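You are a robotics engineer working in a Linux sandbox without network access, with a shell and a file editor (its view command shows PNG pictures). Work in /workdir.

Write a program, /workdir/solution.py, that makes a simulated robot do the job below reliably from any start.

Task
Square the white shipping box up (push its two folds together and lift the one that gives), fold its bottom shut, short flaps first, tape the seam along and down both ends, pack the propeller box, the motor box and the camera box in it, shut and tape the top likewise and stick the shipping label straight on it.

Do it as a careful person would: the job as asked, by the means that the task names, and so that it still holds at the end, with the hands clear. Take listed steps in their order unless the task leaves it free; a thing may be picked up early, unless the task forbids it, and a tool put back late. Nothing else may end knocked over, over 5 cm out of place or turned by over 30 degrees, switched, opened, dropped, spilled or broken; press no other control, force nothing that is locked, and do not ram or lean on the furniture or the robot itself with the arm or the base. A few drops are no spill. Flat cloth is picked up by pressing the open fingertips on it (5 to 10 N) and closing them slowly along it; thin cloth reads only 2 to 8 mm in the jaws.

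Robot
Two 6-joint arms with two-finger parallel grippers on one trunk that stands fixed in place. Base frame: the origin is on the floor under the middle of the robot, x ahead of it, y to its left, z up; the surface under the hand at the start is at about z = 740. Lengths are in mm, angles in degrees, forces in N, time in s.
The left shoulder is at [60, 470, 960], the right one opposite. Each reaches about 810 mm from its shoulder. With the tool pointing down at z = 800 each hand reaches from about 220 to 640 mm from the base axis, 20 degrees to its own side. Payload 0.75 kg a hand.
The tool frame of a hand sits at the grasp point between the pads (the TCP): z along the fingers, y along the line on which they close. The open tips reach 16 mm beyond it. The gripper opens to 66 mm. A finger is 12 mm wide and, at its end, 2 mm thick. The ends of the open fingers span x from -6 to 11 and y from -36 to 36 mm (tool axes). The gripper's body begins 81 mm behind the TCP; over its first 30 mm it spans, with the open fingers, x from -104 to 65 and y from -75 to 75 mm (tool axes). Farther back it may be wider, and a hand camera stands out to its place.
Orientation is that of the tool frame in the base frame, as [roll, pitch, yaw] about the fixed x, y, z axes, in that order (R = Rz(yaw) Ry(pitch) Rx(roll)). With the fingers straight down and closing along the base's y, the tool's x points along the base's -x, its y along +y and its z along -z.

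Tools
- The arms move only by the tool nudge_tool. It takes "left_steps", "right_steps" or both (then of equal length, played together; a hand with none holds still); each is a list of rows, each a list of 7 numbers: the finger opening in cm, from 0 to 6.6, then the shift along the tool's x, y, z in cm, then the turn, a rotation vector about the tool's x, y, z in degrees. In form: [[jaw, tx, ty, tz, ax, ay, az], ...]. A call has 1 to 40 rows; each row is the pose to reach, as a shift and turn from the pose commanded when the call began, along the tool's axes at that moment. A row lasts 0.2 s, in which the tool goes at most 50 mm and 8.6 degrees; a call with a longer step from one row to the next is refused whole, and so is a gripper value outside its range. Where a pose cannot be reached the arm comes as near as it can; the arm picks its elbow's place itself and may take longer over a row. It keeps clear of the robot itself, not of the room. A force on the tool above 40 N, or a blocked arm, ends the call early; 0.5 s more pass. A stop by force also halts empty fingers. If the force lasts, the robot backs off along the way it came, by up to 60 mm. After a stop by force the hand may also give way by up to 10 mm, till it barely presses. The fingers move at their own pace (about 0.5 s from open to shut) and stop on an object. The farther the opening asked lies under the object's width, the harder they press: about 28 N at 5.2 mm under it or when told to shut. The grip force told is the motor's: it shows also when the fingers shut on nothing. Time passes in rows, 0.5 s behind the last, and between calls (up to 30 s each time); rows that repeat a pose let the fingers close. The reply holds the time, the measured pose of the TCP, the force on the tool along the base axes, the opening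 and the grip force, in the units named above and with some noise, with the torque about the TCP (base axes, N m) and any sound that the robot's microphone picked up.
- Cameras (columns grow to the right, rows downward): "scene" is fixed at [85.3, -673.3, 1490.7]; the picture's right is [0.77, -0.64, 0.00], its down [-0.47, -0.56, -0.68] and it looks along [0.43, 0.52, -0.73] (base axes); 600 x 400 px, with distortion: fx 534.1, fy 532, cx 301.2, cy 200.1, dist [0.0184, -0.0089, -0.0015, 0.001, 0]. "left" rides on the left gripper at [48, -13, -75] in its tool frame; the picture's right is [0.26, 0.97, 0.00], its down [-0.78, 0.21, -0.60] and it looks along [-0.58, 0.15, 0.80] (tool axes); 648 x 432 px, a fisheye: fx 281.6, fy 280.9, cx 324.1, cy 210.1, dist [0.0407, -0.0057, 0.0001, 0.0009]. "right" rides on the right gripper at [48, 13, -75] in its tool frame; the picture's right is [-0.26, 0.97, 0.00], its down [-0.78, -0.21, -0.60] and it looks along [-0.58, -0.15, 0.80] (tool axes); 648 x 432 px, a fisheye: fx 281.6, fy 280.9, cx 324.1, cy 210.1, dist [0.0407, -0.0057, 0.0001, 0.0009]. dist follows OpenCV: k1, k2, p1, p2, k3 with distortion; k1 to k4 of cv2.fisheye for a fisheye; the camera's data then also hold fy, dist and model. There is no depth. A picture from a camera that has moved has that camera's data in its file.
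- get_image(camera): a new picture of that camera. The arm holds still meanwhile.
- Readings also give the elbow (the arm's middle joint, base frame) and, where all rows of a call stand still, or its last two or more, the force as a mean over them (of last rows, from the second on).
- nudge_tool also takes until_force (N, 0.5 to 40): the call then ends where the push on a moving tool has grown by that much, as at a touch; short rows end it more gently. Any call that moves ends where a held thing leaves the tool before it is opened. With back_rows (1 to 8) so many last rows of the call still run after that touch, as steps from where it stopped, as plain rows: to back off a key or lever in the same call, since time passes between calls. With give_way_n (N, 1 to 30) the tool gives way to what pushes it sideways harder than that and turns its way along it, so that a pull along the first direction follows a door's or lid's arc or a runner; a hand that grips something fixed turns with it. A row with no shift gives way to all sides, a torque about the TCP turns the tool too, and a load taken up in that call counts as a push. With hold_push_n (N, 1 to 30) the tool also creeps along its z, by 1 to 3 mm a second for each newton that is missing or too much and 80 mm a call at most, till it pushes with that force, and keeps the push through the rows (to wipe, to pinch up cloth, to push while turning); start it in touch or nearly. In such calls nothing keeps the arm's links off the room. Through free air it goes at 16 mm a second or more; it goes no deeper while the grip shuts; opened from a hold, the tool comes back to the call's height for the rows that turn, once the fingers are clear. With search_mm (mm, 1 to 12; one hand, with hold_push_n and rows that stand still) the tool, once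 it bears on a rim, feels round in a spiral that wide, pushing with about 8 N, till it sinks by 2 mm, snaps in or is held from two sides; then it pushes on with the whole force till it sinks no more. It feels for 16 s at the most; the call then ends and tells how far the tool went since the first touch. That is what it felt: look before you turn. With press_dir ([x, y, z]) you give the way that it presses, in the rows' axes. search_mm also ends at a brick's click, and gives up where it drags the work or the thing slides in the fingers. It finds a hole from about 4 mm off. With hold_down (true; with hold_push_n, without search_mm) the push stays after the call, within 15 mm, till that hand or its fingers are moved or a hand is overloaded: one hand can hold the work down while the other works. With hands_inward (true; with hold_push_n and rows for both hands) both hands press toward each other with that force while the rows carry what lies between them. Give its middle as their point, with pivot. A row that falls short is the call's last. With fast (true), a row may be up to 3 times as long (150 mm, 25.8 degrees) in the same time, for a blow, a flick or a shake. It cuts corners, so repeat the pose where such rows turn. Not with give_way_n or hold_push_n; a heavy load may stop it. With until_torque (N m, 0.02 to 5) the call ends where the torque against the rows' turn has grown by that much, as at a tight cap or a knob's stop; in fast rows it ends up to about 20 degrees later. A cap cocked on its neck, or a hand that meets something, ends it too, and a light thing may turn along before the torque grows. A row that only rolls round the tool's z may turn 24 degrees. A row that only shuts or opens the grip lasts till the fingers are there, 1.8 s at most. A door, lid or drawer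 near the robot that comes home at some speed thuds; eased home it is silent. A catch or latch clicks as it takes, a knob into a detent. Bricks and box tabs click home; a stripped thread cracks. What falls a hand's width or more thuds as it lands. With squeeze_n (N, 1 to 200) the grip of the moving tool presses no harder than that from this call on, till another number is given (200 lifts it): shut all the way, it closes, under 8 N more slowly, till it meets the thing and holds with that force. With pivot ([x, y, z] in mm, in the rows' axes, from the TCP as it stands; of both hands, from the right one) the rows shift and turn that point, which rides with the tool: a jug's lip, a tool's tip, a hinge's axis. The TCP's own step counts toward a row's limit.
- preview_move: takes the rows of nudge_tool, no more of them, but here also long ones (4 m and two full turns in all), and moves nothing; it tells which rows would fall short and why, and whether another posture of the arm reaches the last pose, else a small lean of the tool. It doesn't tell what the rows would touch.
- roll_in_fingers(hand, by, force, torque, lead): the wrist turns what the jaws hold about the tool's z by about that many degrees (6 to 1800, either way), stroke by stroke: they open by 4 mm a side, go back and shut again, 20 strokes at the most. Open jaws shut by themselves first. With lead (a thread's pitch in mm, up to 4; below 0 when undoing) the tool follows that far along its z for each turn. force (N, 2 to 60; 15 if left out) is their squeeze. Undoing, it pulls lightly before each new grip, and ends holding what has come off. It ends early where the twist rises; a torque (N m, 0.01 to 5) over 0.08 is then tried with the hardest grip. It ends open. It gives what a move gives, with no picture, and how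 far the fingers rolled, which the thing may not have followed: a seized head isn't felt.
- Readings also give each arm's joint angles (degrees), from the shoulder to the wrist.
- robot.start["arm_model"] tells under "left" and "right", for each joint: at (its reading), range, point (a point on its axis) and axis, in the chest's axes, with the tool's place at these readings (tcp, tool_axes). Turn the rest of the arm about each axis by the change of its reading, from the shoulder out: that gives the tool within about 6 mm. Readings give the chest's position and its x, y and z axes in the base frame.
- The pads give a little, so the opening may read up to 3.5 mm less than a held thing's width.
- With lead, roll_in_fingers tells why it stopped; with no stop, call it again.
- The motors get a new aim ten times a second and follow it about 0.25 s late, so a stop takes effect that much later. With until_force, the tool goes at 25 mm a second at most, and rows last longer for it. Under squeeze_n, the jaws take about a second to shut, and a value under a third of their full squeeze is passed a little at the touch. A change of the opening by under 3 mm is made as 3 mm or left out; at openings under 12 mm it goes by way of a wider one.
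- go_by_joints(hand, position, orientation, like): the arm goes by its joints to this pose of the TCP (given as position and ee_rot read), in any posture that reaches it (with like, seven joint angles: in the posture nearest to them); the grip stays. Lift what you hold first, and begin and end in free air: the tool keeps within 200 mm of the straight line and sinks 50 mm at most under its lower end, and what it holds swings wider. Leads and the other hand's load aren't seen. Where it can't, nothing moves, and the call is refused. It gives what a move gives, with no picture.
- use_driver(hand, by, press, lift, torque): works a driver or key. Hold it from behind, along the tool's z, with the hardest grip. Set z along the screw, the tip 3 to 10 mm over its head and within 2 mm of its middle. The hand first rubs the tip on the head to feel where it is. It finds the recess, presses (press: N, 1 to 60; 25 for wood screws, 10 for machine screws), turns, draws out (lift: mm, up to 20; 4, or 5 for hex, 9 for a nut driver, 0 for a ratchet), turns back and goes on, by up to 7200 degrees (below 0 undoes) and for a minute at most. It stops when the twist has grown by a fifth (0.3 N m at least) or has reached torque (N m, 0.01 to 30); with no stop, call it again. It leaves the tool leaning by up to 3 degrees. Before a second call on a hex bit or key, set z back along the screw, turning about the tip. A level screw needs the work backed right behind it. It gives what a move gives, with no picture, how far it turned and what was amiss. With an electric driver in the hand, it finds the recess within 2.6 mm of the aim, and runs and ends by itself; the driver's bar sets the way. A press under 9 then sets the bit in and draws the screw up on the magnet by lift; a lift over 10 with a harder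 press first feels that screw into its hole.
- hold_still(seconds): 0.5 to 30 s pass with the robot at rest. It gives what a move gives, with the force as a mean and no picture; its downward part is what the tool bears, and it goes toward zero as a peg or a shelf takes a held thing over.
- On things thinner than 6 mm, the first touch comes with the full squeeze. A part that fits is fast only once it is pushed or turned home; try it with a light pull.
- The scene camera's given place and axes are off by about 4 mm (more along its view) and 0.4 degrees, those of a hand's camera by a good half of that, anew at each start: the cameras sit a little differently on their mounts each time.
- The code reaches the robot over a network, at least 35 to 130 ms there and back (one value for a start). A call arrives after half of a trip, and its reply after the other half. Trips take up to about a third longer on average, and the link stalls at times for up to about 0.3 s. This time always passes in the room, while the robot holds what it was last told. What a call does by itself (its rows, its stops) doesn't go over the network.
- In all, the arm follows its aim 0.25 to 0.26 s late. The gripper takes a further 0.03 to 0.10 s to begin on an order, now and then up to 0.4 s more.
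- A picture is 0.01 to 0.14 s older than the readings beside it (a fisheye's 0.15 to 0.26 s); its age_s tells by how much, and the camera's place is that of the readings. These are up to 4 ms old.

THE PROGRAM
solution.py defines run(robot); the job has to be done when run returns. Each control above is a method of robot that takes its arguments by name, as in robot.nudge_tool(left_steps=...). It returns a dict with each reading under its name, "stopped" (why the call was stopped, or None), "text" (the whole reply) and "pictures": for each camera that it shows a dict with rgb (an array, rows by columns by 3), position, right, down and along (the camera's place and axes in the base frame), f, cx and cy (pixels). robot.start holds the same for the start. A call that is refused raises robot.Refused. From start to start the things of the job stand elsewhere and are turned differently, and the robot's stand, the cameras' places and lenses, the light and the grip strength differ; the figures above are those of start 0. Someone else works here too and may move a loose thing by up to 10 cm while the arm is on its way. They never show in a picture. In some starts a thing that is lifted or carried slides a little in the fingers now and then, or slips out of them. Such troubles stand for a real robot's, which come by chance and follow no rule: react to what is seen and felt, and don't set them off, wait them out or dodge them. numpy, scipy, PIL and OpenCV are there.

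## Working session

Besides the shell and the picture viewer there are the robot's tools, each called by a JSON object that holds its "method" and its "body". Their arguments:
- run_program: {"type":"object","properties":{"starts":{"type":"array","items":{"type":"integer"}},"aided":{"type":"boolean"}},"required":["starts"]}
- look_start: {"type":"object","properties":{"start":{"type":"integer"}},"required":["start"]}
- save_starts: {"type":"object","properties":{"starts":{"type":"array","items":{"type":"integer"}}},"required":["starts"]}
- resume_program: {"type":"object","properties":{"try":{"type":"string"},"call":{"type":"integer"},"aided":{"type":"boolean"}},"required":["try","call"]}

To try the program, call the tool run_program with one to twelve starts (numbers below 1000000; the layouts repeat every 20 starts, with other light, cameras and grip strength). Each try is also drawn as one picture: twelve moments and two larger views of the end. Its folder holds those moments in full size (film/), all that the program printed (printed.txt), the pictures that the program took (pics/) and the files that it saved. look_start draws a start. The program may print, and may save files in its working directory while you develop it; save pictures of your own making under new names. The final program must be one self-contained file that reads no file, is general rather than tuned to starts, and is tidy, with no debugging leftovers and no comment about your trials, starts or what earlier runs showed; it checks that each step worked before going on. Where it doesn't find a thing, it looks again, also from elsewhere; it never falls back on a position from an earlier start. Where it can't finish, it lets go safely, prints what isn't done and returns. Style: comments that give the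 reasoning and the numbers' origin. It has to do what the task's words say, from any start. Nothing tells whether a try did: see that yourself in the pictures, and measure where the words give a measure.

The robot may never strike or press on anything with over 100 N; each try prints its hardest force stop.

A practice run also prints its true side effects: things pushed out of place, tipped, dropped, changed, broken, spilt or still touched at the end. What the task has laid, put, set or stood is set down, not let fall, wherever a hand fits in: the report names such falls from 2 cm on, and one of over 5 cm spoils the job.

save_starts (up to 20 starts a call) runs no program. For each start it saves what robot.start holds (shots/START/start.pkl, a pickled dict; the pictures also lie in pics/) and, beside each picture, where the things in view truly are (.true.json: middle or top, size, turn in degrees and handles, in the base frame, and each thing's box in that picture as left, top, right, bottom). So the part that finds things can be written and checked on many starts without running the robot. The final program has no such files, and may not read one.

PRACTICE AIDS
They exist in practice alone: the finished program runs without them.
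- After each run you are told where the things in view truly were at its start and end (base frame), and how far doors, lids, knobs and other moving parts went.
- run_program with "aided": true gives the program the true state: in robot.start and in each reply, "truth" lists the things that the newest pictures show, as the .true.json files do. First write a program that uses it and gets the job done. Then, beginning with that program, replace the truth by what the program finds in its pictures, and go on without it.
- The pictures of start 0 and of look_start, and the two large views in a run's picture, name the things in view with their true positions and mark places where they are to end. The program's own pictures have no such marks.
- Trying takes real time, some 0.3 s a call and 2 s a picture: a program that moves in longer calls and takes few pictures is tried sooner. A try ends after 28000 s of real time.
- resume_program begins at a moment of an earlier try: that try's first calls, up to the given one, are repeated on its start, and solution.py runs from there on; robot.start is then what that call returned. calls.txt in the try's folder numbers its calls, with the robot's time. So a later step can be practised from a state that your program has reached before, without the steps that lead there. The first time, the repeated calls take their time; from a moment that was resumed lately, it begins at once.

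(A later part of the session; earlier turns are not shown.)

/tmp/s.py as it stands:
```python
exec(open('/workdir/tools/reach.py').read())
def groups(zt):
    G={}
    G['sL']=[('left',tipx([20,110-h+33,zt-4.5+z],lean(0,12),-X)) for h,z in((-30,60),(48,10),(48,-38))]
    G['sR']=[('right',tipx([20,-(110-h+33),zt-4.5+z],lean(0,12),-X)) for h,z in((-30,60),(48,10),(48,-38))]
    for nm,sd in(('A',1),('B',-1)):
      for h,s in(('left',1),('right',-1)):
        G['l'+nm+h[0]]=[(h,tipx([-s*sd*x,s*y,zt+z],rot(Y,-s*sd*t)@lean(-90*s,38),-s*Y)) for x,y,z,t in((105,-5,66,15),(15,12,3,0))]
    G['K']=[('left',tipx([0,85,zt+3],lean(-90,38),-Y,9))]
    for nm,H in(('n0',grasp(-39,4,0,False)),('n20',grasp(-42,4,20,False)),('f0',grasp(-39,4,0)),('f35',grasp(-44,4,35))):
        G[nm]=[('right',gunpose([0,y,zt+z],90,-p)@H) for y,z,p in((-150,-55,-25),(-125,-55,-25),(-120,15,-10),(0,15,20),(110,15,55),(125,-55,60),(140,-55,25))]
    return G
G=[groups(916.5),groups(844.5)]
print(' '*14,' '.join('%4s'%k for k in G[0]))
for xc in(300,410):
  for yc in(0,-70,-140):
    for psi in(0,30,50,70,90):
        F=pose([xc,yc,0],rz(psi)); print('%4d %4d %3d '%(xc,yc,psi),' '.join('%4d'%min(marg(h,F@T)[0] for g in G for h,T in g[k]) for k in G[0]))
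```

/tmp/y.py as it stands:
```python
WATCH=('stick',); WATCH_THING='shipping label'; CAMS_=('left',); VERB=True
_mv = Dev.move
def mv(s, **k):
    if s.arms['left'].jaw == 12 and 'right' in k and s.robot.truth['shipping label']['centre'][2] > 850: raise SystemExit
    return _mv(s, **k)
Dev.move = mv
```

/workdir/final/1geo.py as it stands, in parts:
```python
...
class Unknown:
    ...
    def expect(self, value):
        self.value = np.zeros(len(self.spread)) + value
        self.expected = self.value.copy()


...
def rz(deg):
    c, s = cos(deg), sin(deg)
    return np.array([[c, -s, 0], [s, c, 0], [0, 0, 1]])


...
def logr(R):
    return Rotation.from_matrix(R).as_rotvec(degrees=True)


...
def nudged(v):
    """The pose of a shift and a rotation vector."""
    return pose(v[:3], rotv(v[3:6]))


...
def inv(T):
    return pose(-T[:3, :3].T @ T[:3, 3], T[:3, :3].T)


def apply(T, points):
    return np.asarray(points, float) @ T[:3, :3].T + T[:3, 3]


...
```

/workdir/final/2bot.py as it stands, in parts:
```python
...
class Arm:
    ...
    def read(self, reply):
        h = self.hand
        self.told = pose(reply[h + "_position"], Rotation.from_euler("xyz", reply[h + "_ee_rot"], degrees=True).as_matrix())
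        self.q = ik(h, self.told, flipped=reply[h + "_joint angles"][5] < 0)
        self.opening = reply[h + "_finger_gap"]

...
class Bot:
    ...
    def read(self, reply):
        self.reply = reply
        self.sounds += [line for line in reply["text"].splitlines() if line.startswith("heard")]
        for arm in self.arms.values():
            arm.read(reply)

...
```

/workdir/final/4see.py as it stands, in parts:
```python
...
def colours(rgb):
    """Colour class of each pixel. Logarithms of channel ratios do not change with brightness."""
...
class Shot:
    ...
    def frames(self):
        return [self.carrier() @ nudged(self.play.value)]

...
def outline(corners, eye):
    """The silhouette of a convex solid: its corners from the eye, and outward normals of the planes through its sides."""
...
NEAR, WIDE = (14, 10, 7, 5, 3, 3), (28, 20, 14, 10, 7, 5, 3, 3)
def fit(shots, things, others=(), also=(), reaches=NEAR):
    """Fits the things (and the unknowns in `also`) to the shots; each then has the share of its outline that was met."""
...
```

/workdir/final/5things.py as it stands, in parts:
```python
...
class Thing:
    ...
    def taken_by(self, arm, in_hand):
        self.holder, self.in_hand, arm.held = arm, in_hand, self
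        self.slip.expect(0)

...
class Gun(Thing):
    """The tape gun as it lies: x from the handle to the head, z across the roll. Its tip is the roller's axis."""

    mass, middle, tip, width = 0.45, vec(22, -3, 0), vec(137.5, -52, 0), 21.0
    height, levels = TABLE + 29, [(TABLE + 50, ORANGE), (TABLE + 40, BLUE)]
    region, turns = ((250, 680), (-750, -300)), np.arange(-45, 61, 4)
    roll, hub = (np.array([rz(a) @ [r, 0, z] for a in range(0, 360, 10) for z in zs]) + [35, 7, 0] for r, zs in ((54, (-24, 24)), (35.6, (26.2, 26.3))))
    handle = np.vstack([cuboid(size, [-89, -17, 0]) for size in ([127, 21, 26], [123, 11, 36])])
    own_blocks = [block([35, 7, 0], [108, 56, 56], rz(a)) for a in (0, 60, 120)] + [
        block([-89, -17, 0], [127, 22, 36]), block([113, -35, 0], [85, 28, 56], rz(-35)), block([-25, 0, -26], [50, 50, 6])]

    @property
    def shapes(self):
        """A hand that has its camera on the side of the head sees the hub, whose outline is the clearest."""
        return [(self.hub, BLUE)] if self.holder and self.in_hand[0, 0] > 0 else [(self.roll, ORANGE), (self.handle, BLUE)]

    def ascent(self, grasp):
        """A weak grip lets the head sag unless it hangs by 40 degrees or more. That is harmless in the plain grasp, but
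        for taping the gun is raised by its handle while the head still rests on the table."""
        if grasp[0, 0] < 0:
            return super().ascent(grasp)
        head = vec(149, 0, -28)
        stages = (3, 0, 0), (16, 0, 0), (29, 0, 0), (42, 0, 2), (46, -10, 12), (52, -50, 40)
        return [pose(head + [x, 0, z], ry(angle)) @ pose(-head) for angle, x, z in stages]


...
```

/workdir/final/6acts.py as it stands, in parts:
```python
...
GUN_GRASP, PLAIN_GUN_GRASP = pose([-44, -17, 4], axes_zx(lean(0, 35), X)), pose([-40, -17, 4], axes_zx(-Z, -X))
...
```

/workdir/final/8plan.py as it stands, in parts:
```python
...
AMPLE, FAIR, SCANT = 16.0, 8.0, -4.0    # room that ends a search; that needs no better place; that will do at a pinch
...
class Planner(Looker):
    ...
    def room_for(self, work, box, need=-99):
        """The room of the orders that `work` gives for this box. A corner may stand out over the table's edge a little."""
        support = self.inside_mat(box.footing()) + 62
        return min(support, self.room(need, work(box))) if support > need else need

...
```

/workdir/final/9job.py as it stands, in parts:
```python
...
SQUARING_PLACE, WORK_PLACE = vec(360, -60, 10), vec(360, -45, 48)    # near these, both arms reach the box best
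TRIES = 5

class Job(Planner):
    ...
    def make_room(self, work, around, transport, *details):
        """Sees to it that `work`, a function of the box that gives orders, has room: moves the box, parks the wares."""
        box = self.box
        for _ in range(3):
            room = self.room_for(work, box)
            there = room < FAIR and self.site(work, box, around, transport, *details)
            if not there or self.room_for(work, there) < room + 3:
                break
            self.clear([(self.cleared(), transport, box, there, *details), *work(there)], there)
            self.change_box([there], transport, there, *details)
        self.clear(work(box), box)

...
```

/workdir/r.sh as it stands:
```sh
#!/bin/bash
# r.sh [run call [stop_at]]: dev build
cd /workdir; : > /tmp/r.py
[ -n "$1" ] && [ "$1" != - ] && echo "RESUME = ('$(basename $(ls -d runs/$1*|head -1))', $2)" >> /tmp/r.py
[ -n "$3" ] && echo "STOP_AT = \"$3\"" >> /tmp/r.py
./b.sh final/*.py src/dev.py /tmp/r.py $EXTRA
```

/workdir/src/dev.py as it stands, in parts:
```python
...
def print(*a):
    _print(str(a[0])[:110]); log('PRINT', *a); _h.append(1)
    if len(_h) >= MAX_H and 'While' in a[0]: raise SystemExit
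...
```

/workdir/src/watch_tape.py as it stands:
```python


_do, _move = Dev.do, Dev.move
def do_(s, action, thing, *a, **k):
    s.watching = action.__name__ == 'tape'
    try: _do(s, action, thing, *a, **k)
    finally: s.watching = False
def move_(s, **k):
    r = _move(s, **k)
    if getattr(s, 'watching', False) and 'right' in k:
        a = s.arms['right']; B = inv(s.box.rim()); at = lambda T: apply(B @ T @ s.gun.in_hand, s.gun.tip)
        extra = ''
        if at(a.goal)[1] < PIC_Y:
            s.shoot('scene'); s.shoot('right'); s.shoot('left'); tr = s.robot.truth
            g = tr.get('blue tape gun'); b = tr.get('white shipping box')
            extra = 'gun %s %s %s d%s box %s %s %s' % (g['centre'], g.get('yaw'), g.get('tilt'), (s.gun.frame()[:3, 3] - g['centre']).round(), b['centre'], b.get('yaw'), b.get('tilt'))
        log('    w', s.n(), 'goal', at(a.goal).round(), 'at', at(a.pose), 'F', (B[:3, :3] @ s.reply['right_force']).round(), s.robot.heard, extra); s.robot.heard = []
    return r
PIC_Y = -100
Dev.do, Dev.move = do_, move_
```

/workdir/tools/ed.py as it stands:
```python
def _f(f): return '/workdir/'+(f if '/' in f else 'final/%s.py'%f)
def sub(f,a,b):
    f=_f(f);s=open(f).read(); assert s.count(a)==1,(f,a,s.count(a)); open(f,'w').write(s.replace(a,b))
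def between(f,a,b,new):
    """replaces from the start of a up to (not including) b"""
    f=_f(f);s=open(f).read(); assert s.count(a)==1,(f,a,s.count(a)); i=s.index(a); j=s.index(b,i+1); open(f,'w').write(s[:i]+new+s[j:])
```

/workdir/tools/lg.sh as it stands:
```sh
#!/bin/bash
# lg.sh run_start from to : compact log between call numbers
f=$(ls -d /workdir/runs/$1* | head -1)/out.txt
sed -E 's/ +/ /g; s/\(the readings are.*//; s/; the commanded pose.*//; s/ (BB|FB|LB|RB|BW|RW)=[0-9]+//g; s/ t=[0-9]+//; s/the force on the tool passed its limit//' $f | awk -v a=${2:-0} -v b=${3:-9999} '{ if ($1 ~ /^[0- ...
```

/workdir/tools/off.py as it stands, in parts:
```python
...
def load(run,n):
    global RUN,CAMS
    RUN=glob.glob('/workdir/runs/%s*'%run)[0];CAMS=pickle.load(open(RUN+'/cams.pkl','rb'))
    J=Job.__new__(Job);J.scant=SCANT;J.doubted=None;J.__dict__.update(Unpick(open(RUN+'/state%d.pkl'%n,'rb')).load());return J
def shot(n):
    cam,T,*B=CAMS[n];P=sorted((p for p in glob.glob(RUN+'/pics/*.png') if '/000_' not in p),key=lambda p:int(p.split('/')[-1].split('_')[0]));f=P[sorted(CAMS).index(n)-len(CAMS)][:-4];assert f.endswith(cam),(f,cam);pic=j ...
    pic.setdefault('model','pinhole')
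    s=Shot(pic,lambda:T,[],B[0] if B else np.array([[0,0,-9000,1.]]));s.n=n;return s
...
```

View /workdir/v/m.png

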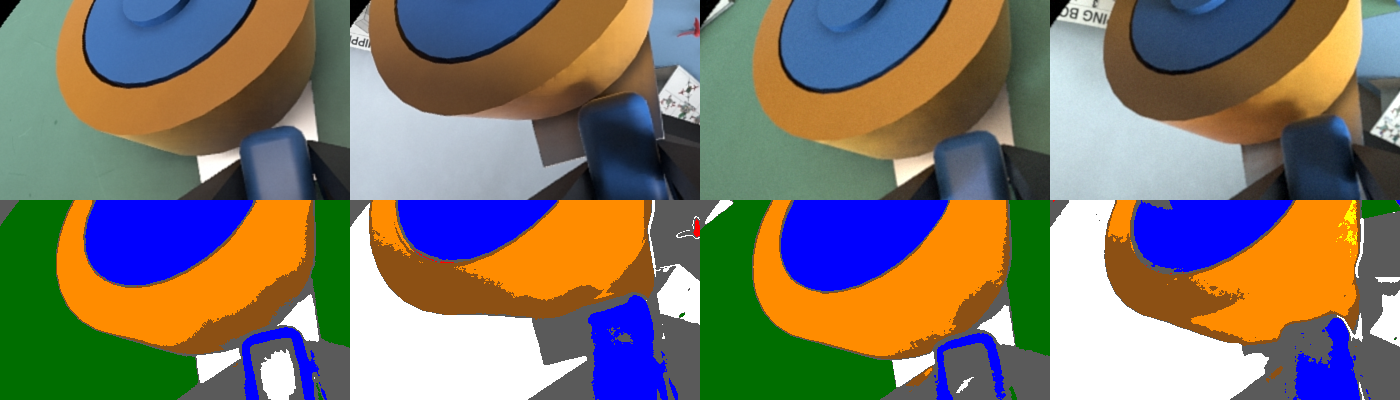

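```bash
cd /workdir; cat > /tmp/h.py <<'E'
exec(open('/workdir/tools/off.py').read())
import types
cases=[]
for run,st,ns in (('103_start44',273,(286,288,301,340,380,429,466)),('103_start45',245,(259,261,277,310,710)),('103_start46',285,(297,324)),('103_start42',257,(269,281,611))):
    J=load(run,st)
    for n in ns:
        s=shot(n); s.kind=colours(s.rgb); cases.append((run[-2:],n,s,types.SimpleNamespace(pose=s.frames()[0]@inv(J.mounts['right']@nudged(J.seats['right'].value)))))
def trial(r,zs,roll=False,show=True):
    Gun.hub=np.array([rz(a)@[r,0,z] for a in range(0,360,10) for z in zs])+[35,7,0]
    out=[]
    for name,n,s,arm in cases:
        g=Gun('g'); g.taken_by(arm,inv(GUN_GRASP)); s.play.expect(0)
        for droop in (0,-12,12):
            g.slip.expect([0,0,0,0,droop,0]); fit([s],[g],reaches=WIDE)
            if g.met>0.5: break
        D=inv(GUN_GRASP)@inv(nudged(g.slip.value)@g.in_hand)
        tip=apply(GUN_GRASP@nudged(g.slip.value)@g.in_hand,g.tip)-g.tip
        out.append('%s/%d %.2f %s %s tip %s'%(name,n,g.met,D[:3,3],logr(D[:3,:3]),tip))
    return out
A=[trial(*a) for a in ((35.6,(24,26.3)),(37,(24,26.3)),(38,(24,24.1)))]
for r in zip(*A): print(' | '.join(x if k==0 else x.split(' ',1)[1] for k,x in enumerate(r)))
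E
python3 /tmp/h.py | sed -E 's/ +/ /g'
```

```text
44/286 0.77 [ 3.8 -0.3 5.9] [0.6 1.9 0.4] tip [-6.6 -0.5 -2.7] | 0.76 [2.5 0.1 2.9] [0.9 1.9 0.8] tip [-3.8 0.5 -4.3] | 0.83 [ 1.9 0.3 -0.6] [-0.2 0.5 0.9] tip [-0.8 2.8 -2.9]
44/288 0.83 [ 3.9 -0. 6.5] [0.9 2.2 1.1] tip [-6.8 1. -2.9] | 0.75 [2.6 0.2 3.1] [1.1 2. 1.7] tip [-3.6 2.5 -4.2] | 0.82 [ 1.9 0.6 -0.2] [-0.1 0.9 1.6] tip [-0.7 4.9 -3.7]
44/301 0.86 [3.8 0.2 6.4] [0.8 2.6 1. ] tip [-6.8 1.3 -4.3] | 0.83 [2.5 0.4 2.8] [0.7 2.5 1.7] tip [-3.4 3.1 -6.1] | 0.82 [1.9 0.7 0. ] [-0. 1.2 1.5] tip [-1. 4.5 -4.4]
44/340 0.79 [-6.3 0.1 1.9] [ 0.2 -10.2 0.9] tip [ 1.3 2.2 38.3] | 0.81 [-7.4 0.4 0.2] [ 1.1 -10.2 1. ] tip [ 2.9 1.5 38.6] | 0.78 [-7.9 0.5 -2.5] [ 0.5 -11.9 1. ] tip [ 4.5 2.6 42.2]
44/380 0.78 [ 2.5 -0.2 5.8] [1.2 1.8 0.1] tip [-5.9 -2.1 -1.5] | 0.79 [ 1.1 -0.1 2.4] [1. 1.8 0.7] tip [-2.5 -0.1 -3.6] | 0.84 [ 0.5 0. -0.6] [0.2 0.4 0.8] tip [ 0.3 1.7 -1.6]
44/429 0.75 [-7. 0.1 3.5] [ 0.1 -7.9 0.7] tip [ 1.9 1.9 32.6] | 0.76 [-8.2 0.3 1. ] [ 0.6 -8. 1.1] tip [ 4.4 2.4 32.3] | 0.81 [-8.8 0.3 -1.8] [ 0.2 -9.9 1.1] tip [ 5.9 3.2 36.6]
44/466 0.82 [ 2.4 -0.2 6.2] [1.1 2. 0.1] tip [-6. -1.9 -1.7] | 0.81 [ 1. -0.1 2.9] [1.1 1.9 0.7] tip [-2.7 -0.5 -3.3] | 0.82 [ 0.4 0.2 -0. ] [0.4 0.3 0.7] tip [-0.2 1. -0.9]
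45/259 0.78 [ 3.2 -0.5 6.4] [ 1.2 1.5 -0. ] tip [-6.8 -2.6 -0.7] | 0.85 [ 1.9 -0.2 2.7] [1. 1.4 0.6] tip [-3.3 -0.5 -2.4] | 0.81 [ 1.3 0.2 -0.6] [-0.1 0.2 0.5] tip [-0.5 1.7 -1.7]
45/261 0.82 [ 3.3 -0.5 6.3] [1.2 0.3 0.7] tip [-6.4 -0.9 3.2] | 0.83 [2.1 0. 2.8] [1.2 0.2 1.1] tip [-3.2 0.7 1.4] | 0.85 [ 1.5 0.3 -0.4] [-0.1 -0.8 1.1] tip [-0.4 3.4 1.7]
45/277 0.82 [ 3.3 -0.2 6.2] [1.2 0.4 0.5] tip [-6.4 -1.1 2.9] | 0.86 [2.1 0.2 2.7] [1.1 0.4 1.1] tip [-3.1 0.9 0.8] | 0.86 [ 1.4 0.4 -0.5] [-0.2 -0.7 1.1] tip [-0.2 3.7 1.2]
45/310 0.80 [-1.7 -0.8 3.1] [ 0.6 1.1 -1. ] tip [-1.2 -4.5 -0.1] | 0.84 [-3. -0.3 -0.2] [ 0.9 1. -0.6] tip [ 1.8 -3.6 -1.4] | 0.80 [-3.6 -0.4 -3.2] [ 0.3 -0.8 -0.5] tip [ 4.4 -2.2 1.9]
45/710 0.79 [ 2.2 -0.4 5.6] [1.3 1.4 0.2] tip [-5.4 -2.4 -0.2] | 0.77 [ 0.8 -0.3 1.8] [1.1 1.2 0.9] tip [-1.7 -0. -1.8] | 0.80 [ 0.2 -0. -0.8] [0.3 0.1 0.9] tip [ 0.6 1.6 -0.5]
46/297 0.72 [ 1.6 -0.2 5.9] [1. 1.6 0.6] tip [-4.7 -0.4 -0.3] | 0.79 [0.3 0.1 2.4] [1. 1.3 1.2] tip [-1.4 1.3 -1.5] | 0.83 [-0.4 0.2 -0.5] [-0.2 0.3 1.3] tip [ 1.2 3.7 -0.7]
46/324 0.78 [ 2.1 -0.1 5.9] [1. 1.6 0.9] tip [-5. 0.6 -0.6] | 0.82 [0.8 0.2 2.8] [1.2 1.3 1.5] tip [-2. 1.7 -1.3] | 0.79 [ 0.1 0.5 -0.7] [-0.2 0.3 1.5] tip [ 1.1 4.8 -1.2]
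42/269 0.81 [ 1.6 -0.1 5.8] [0.9 1. 0.9] tip [-4.5 0.6 1.3] | 0.79 [0.2 0.1 2.9] [1. 0.9 1.5] tip [-1.5 2. 0.4] | 0.81 [-0.5 0.4 0.4] [ 0.1 -0.3 1.4] tip [0.8 3.7 2. ]
42/281 0.81 [ 1.5 -0.1 5.9] [0.8 1.3 1. ] tip [-4.4 1. 0.6] | 0.82 [0.2 0.3 3.2] [1.1 1.2 1.4] tip [-1.7 1.9 -0.2] | 0.84 [-0.6 0.4 0.1] [-0.1 -0.2 1.5] tip [1.1 4.4 1.4]
42/611 0.81 [-2. -0.4 0.8] [ 0.1 4.7 -1.3] tip [ -0.4 -3.7 -13.6] | 0.83 [-3.3 -0.5 -1.5] [ 0.8 4. -0.7] tip [ 2.2 -4.1 -12.2] | 0.81 [-3.8 -0.5 -4.3] [ 0.6 1.9 -0.8] tip [ 4.6 -3.8 -7.4]
```

```bash
cd /workdir; python3 - <<'E'
exec(open('/workdir/tools/ed.py').read())
sub('5things','((54, (-24, 24)), (35.6, (26.2, 26.3))))','((54, (-24, 24)), (38, (24, 24.1))))')
sub('5things','"""A hand that has its camera on the side of the head sees the hub, whose outline is the clearest."""','"""A hand that has its camera on the side of the head sees the hub, whose dark rim is the clearest outline."""')
sub('9job','TRIES = 5','TRIES = 8')
sub('9job','''        for _ in range(3):
            room = self.room_for(work, box)
            there = room < FAIR and self.site''','''        # A box is set down a few mm off its aim; only a lack of room is worth moving it again.
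        for need in (FAIR, 2, -1):
            room = self.room_for(work, box)
            there = room < need and self.site''')
E
echo "PIC_Y=200" > /tmp/y.py; EXTRA="src/watch_tape.py /tmp/y.py" ./r.sh 103_start44 273 "turn the box over"
```

```text
built 2437
```

{"method": "resume_program", "body": {"try": "103_start44", "call": 273, "aided": true}}

```text
start 44: the program ran to its end; ended at 1586 s after 780 calls; force stops 0; side effects: none; picture: runs/104_start44/film.png
truly, at the start (base frame, mm): white shipping box middle [436.0, -221.0, 742.0], turned -79.0 degrees; propeller box middle [444.0, -9.0, 755.0], turned -91.0 degrees; white shipping box inside top [392.0, -229.0, 818.0], turned -79.0 degrees; motor box middle [323.0, -36.0, 760.0], turned -28.0 degrees; camera box middle [382.0, 144.0, 757.0], turned -2.0 degrees; shipping label middle [527.0, 34.0, 815.0], turned -80.0 degrees; white shipping box back bottom flap middle [376.0, -384.0, 751.0], turned to 0.0 degrees (shut 90.0, open 0.0); white shipping box back wall middle [464.0, -368.0, 751.0], turned to 178.0 degrees (shut 90.0, open 0.0); white shipping box right bottom flap middle [387.0, -418.0, 744.0], turned to -0.0 degrees (shut 90.0, open 0.0); label feeder middle [553.0, 38.0, 777.0], turned -80.0 degrees; white shipping box front bottom flap middle [349.0, -237.0, 742.0], turned to 0.0 degrees (shut 90.0, open 0.0); white shipping box right wall middle [470.0, -403.0, 744.0], turned to 2.0 degrees (shut 90.0, open 0.0); white shipping box left bottom flap middle [346.0, -202.0, 748.0], turned to 0.0 degrees (shut 90.0, open 0.0); white shipping box left wall middle [430.0, -186.0, 748.0], turned to 2.0 degrees (shut 90.0, open 0.0); white shipping box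 back top flap middle [551.0, -352.0, 751.0], turned to 0.0 degrees (shut 90.0, open 0.0); white shipping box right top flap middle [554.0, -387.0, 744.0], turned to -0.0 degrees (shut 90.0, open 0.0)
truly, at the end (base frame, mm): white shipping box middle [333.0, -130.0, 866.0], turned -36.0 degrees; propeller box middle [353.0, 281.0, 755.0], turned 1.0 degrees; white shipping box inside top [378.0, -68.0, 911.0], turned -36.0 degrees; motor box middle [492.0, 277.0, 760.0], turned 0.0 degrees; camera box middle [382.0, 144.0, 757.0], turned -2.0 degrees; shipping label middle [527.0, 34.0, 815.0], turned -80.0 degrees; nose camera middle [331.0, 480.0, 750.0], turned -90.0 degrees; blue tape gun middle [391.0, -545.0, 767.0], turned 48.0 degrees; green clip-in battery middle [430.0, 447.0, 754.0], turned -90.0 degrees; purple flight controller middle [330.0, 550.0, 745.0], turned -90.0 degrees; top plate middle [433.0, 540.0, 747.0], turned -90.0 degrees; white shipping box front bottom flap middle [355.0, -99.0, 917.0], turned to 90.3 degrees (shut 90.0, open 0.0); white shipping box right bottom flap middle [441.0, -112.0, 913.0], turned to 90.9 degrees (shut 90.0, open 0.0); speed controller deck middle [375.0, 660.0, 752.0], turned -90.0 degrees; white shipping box right wall middle [471.0, -135.0, 866.0], turned to 87.4 degrees (shut 90.0, open 0.0)
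truly, parts that move: white shipping box back bottom flap turns from 90 (shut) to 0 (open) degrees: 0 at the start, -1.5 to 90.4 on the way, 90.3 at the end; white shipping box back wall turns from 90 (shut) to 0 (open) degrees: 178 at the start, 48.3 to 178 on the way, 92.6 at the end; white shipping box right bottom flap turns from 90 (shut) to 0 (open) degrees: -0 at the start, -0.9 to 154.1 on the way, 90.9 at the end; white shipping box front bottom flap turns from 90 (shut) to 0 (open) degrees: 0 at the start, -1.5 to 90.3 on the way, 90.3 at the end; white shipping box right wall turns from 90 (shut) to 0 (open) degrees: 2 at the start, 2 to 131.7 on the way, 87.4 at the end; white shipping box left bottom flap turns from 90 (shut) to 0 (open) degrees: 0 at the start, -1.6 to 154.8 on the way, 90.6 at the end; white shipping box left wall turns from 90 (shut) to 0 (open) degrees: 2 at the start, 2 to 131.7 on the way, 87.4 at the end; white shipping box back top flap turns from 90 (shut) to 0 (open) degrees: 0 at the start, -2.6 to 1.7 on the way, 0.4 at the end
While trying to tape the bottom: the tape gun has left the fingers.
While trying to tape the bottom: the tape gun has been moved.
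While trying to tape the bottom: the tape gun has been moved.
While trying to tape the bottom: the tape gun has been moved.
While trying to tape the bottom: the tape gun has been moved.
While trying to tape the bottom: the tape gun has been moved.
Giving up: could not tape the bottom. Not done: tape the bottom; turn the box over; bend the long top flaps ou
```

```bash
cd /workdir; W=230 tools/lg.sh 104_start44 0 480
```

```text
STEP 273 tape the bottom cpu=0
 273 pick tape g room 39 ()
 290 tape shippi room 29 (55, 0)
 w 309 goal [ -0. -150. -42.] at [ -1.8 -147.4 -45.3] F [-9. 8. -6.] [] gun [556.0, -191.0, 1000.0] 147.0 89 d[ 0. 1. -3.] box [328.0, -127.0, 866.0] -36.0 90
 w 317 goal [ -0. -133. -42.] at [ 1.1 -133.8 -42.7] F [ 13. -10. -4.] [] gun [545.0, -181.0, 1003.0] 145.0 90 d[ 1. 1. -3.] box [328.0, -127.0, 866.0] -36.0 90
 w 321 goal [ -0. -121. -42.] at [ 1.4 -120.3 -42.8] F [ 12. -12. -4.] ['318:rip'] gun [536.0, -173.0, 1004.0] 146.0 90 d[-2. 2. -4.] box [328.0, -127.0, 866.0] -36.0 90
 w 325 goal [ 0. -116. -42.] at [ 1.9 -115.5 -42.7] F [ 12. -12. -3.] [] gun [533.0, -171.0, 1004.0] 145.0 90 d[-3. 3. -4.] box [328.0, -127.0, 866.0] -36.0 90
 w 329 goal [ 0. -116. 0.] at [ 2. -113.2 3.4] F [ 3. -5. -10.] [] gun [522.0, -163.0, 1056.0] -33.0 90 d[-2. 2. -4.] box [328.0, -127.0, 866.0] -36.0 90
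 w 333 goal [ 0. -120. 16.] at [ 2.7 -106.8 17. ] F [13. -5. -1.] [] gun [492.0, -141.0, 1076.0] -36.0 90 d[ 1. -0. -0.] box [328.0, -127.0, 866.0] -36.0 90
 w 337 goal [ 0. -110. 16.] at [ 1.8 -105.1 17.2] F [12. -4. 1.] [] gun [474.0, -130.0, 1080.0] -36.0 90 d[ 1. 0. -1.] box [328.0, -127.0, 866.0] -36.0 90
 w 341 goal [ 0. -105. 12.] at [ 3.5 -101.2 17.6] F [ 9. -2. 7.] ['338:snap, rip'] gun [465.0, -124.0, 1080.0] -33.0 91 d[1. 0. 0.] box [328.0, -127.0, 866.0] -36.0 90
 w 345 goal [ 0. -62. 12.] at [ 3.4 -59.4 17.7] F [ 9. -2. 4.] ['342:rip'] gun [424.0, -95.0, 1080.0] -34.0 91 d[1. 0. 1.] box [328.0, -127.0, 866.0] -36.0 90
 w 352 goal [ 0. 85. 11.] at [ 3.1 86.2 18. ] F [-7. -6. 2.] ['349:rip, rip, rip, rip'] gun [294.0, -3.0, 1080.0] -34.0 91 d[ 1. -0. 1.] box [329.0, -126.0, 866.0] -36.0 90
 w 356 goal [ 0. 104. 8.] at [ -0.4 104.9 8.6] F [-8. -9. -1.] ['353:rip'] gun [221.0, 48.0, 1047.0] -36.0 90 d[-0. 0. -1.] box [329.0, -126.0, 866.0] -36.0 90
 w 360 goal [ -0. 108. 8.] at [ -0.3 106.2 8.9] F [-8. -8. -0.] [] gun [220.0, 49.0, 1047.0] -36.0 90 d[ 0. 0. -1.] box [329.0, -126.0, 866.0] -36.0 90
 w 364 goal [ -0. 112. 8.] at [ -0.6 109.5 8.7] F [ -8. -10. -1.] [] gun [218.0, 51.0, 1047.0] -36.0 90 d[-1. 0. -1.] box [329.0, -126.0, 866.0] -36.0 90
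 w 368 goal [ 0. 116. 8.] at [ 0.1 113.1 8.5] F [ -8. -10. 0.] [] gun [214.0, 54.0, 1046.0] -36.0 90 d[ 1. -0. -0.] box [329.0, -126.0, 866.0] -36.0 90
 w 372 goal [ -0. 120. 8.] at [ -0.7 116.8 8.4] F [ -8. -10. -0.] [] gun [211.0, 55.0, 1046.0] -36.0 90 d[ 0. 0. -1.] box [329.0, -126.0, 866.0] -36.0 90
 w 376 goal [ 0. 124. 8.] at [ -3.8 129.3 -5.1] F [-10. -10. -6.] [] gun [203.0, 59.0, 1031.0] -38.0 90 d[1. 0. 4.] box [329.0, -126.0, 866.0] -36.0 90
 w 380 goal [ -0. 130. -1.] at [ -0.4 130.1 -2. ] F [-7. -8. -5.] [] gun [202.0, 62.0, 1033.0] -36.0 91 d[-0. -0. 3.] box [329.0, -126.0, 866.0] -36.0 90
 w 384 goal [ -0. 121. -2.] at [ 1.3 115.6 -3.7] F [12. 13. -5.] [] gun [214.0, 55.0, 1030.0] -37.0 91 d[1. 0. 4.] box [329.0, -126.0, 866.0] -36.0 90
 w 388 goal [ -0. 115. -48.] at [ -1. 109.5 -52.9] F [-1. 4. 1.] [] gun [220.0, 49.0, 979.0] -38.0 91 d[0. 1. 7.] box [329.0, -126.0, 866.0] -36.0 90
 w 392 goal [ 0. 132. -48.] at [ 0.4 131.6 -50.5] F [ -9. -11. -4.] [] gun [201.0, 63.0, 981.0] -37.0 91 d[ 0. -0. 7.] box [329.0, -126.0, 866.0] -36.0 90
 w 396 goal [ 0. 130. -20.] at [ 0.9 130.4 -22. ] F [ 2. 1. -11.] [] gun [202.0, 62.0, 1009.0] -36.0 91 d[0. 0. 8.] box [329.0, -126.0, 866.0] -36.0 90
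 w 400 goal [ 0. 134. 30.] at [ 0.4 135.5 28.4] F [ 1. 2. -9.] [] gun [213.0, 53.0, 1072.0] -37.0 90 d[ 2. -1. 7.] box [329.0, -126.0, 866.0] -36.0 90
 w 404 goal [ 0. 134. 110.] at [ -0.3 134. 109.2] F [ 2. 0. -9.] ['401:snap'] gun [254.0, 24.0, 1167.0] -39.0 89 d[ 3. -1. 5.] box [329.0, -126.0, 866.0] -36.0 90
 405 put tape g room 48 ()
 423 look on flaps [375. -61.6 54.7 87.3] fl [90. 90. 90. 89.] met 0.77 | off [-1.2 3.8 -0.5] yaw -36.0 tilt 90 LW=87
 tape .........###... ............... ##################################### facing 0.67 -0.47
 share (5, 2, 8) 14 0.00
 share (5, 2, 8) 14 0.00
STEP 433 tape the bottom cpu=4
 433 pick tape g room 40 ()
 449 tape shippi room 29 (55, 0)
 w 464 goal [ -0. -150. -42.] at [ -0.4 -148.7 -43.6] F [ 2. -1. -10.] [] gun [558.0, -192.0, 1002.0] 145.0 90 d[ 0. 0. -4.] box [328.0, -131.0, 866.0] -36.0 90
 w 473 goal [ 0. -133. -42.] at [ 1.2 -134.3 -41. ] F [13. -9. -4.] [] gun [545.0, -183.0, 1005.0] 142.0 90 d[ 1. 1. -3.] box [328.0, -131.0, 866.0] -36.0 90
 w 477 goal [ -0. -121. -42.] at [ 1.6 -120.9 -41.6] F [ 12. -14. -3.] ['474:rip'] gun [536.0, -175.0, 1005.0] 144.0 90 d[-2. 3. -3.] box [328.0, -131.0, 866.0] -36.0 90
 w 481 goal [ -0. -117. -42.] at [ 2. -116.4 -41.7] F [ 11. -12. -3.] [] gun [533.0, -173.0, 1005.0] 145.0 90 d[-2. 3. -3.] box [328.0, -131.0, 866.0] -36.0 90
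 w 485 goal [ 0. -117. 0.] at [ 4.3 -112.1 8.3] F [ 1. -5. -10.] ['482:rip'] gun [522.0, -164.0, 1061.0] 6.0 91 d[-2. 3. -4.] box [328.0, -131.0, 866.0] -36.0 90
 w 489 goal [ 0. -120. 16.] at [ 2.7 -106. 17.1] F [13. -6. 0.] ['486:rip'] gun [491.0, -143.0, 1076.0] -36.0 90 d[ 1. 1. -0.] box [328.0, -131.0, 866.0] -36.0 90
 w 493 goal [ 0. -110. 16.] at [ 2.1 -104.2 17.3] F [12. -4. 2.] [] gun [472.0, -131.0, 1080.0] -34.0 90 d[ 1. 0. -1.] box [328.0, -131.0, 866.0] -36.0 90
 w 497 goal [ 0. -105. 12.] at [ 2.2 -100.4 17.4] F [10. -3. 7.] [] gun [464.0, -126.0, 1080.0] -34.0 91 d[1. 1. 0.] box [328.0, -131.0, 866.0] -36.0 90
 w 501 goal [ 0. -62. 12.] at [ 1.9 -57.5 17.7] F [ 8. -2. 4.] ['498:rip, rip'] gun [422.0, -96.0, 1080.0] -35.0 90 d[1. 0. 1.] box [328.0, -131.0, 866.0] -36.0 90
 w 508 goal [ 0. 85. 11.] at [ 1.8 88. 18.9] F [-7. -6. 2.] ['505:rip, rip, rip, rip'] gun [293.0, -4.0, 1080.0] -35.0 90 d[ 1. -0. 1.] box [330.0, -128.0, 866.0] -36.0 90
 w 512 goal [ -0. 104. 8.] at [ -1.2 106. 10.3] F [ -7. -10. 0.] ['509:rip, rip'] gun [219.0, 46.0, 1048.0] -36.0 90 d[ 1. 0. -0.] box [331.0, -128.0, 866.0] -36.0 90
 w 516 goal [ -0. 108. 8.] at [ -0.8 106.4 10.1] F [-8. -8. -0.] [] gun [219.0, 47.0, 1048.0] -36.0 90 d[ 1. 0. -1.] box [331.0, -128.0, 866.0] -36.0 90
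 w 520 goal [ 0. 112. 8.] at [ -0.7 110. 10. ] F [-8. -9. 1.] [] gun [216.0, 49.0, 1047.0] -36.0 90 d[ 1. 1. -0.] box [331.0, -128.0, 866.0] -36.0 90
 w 524 goal [ 0. 116. 8.] at [ -0.4 113.5 9.7] F [ -9. -10. -1.] [] gun [214.0, 51.0, 1047.0] -37.0 89 d[ 0. 1. -0.] box [331.0, -128.0, 866.0] -36.0 90
 w 528 goal [ -0. 120. 8.] at [ -3.7 125.9 -1.7] F [-6. -8. -4.] [] gun [206.0, 55.0, 1034.0] -37.0 89 d[0. 0. 4.] box [331.0, -128.0, 866.0] -36.0 90
 w 532 goal [ -0. 130. -1.] at [ -0.7 131.8 -2.1] F [ -9. -10. -5.] [] gun [200.0, 60.0, 1032.0] -37.0 90 d[1. 1. 4.] box [331.0, -128.0, 866.0] -36.0 90
 w 536 goal [ 0. 121. -2.] at [ 1.1 114.9 -1.6] F [11. 15. -5.] [] gun [215.0, 52.0, 1031.0] -37.0 90 d[0. 1. 6.] box [331.0, -128.0, 866.0] -36.0 90
 w 540 goal [ -0. 115. -48.] at [ -1. 109.2 -51.4] F [0. 5. 1.] [] gun [220.0, 47.0, 980.0] -39.0 90 d[0. 2. 7.] box [331.0, -128.0, 866.0] -36.0 90
 w 544 goal [ -0. 132. -48.] at [ -0.2 133.1 -48.9] F [ -9. -10. -3.] [] gun [199.0, 60.0, 982.0] -37.0 90 d[0. 2. 7.] box [331.0, -128.0, 866.0] -36.0 90
 w 548 goal [ -0. 130. -20.] at [ -0.2 130.4 -21.8] F [ 2. 2. -10.] [] gun [201.0, 59.0, 1009.0] -37.0 90 d[1. 1. 8.] box [331.0, -128.0, 866.0] -36.0 90
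 w 552 goal [ 0. 134. 30.] at [ 0.3 134.8 29.5] F [ 1. 3. -10.] [] gun [215.0, 49.0, 1074.0] -38.0 90 d[1. 1. 6.] box [331.0, -128.0, 866.0] -36.0 90
 w 556 goal [ 0. 134. 110.] at [ -0.4 133.4 110. ] F [ 2. 2. -10.] ['553:snap'] gun [254.0, 21.0, 1167.0] -41.0 89 d[4. 0. 6.] box [331.0, -128.0, 866.0] -36.0 90
```

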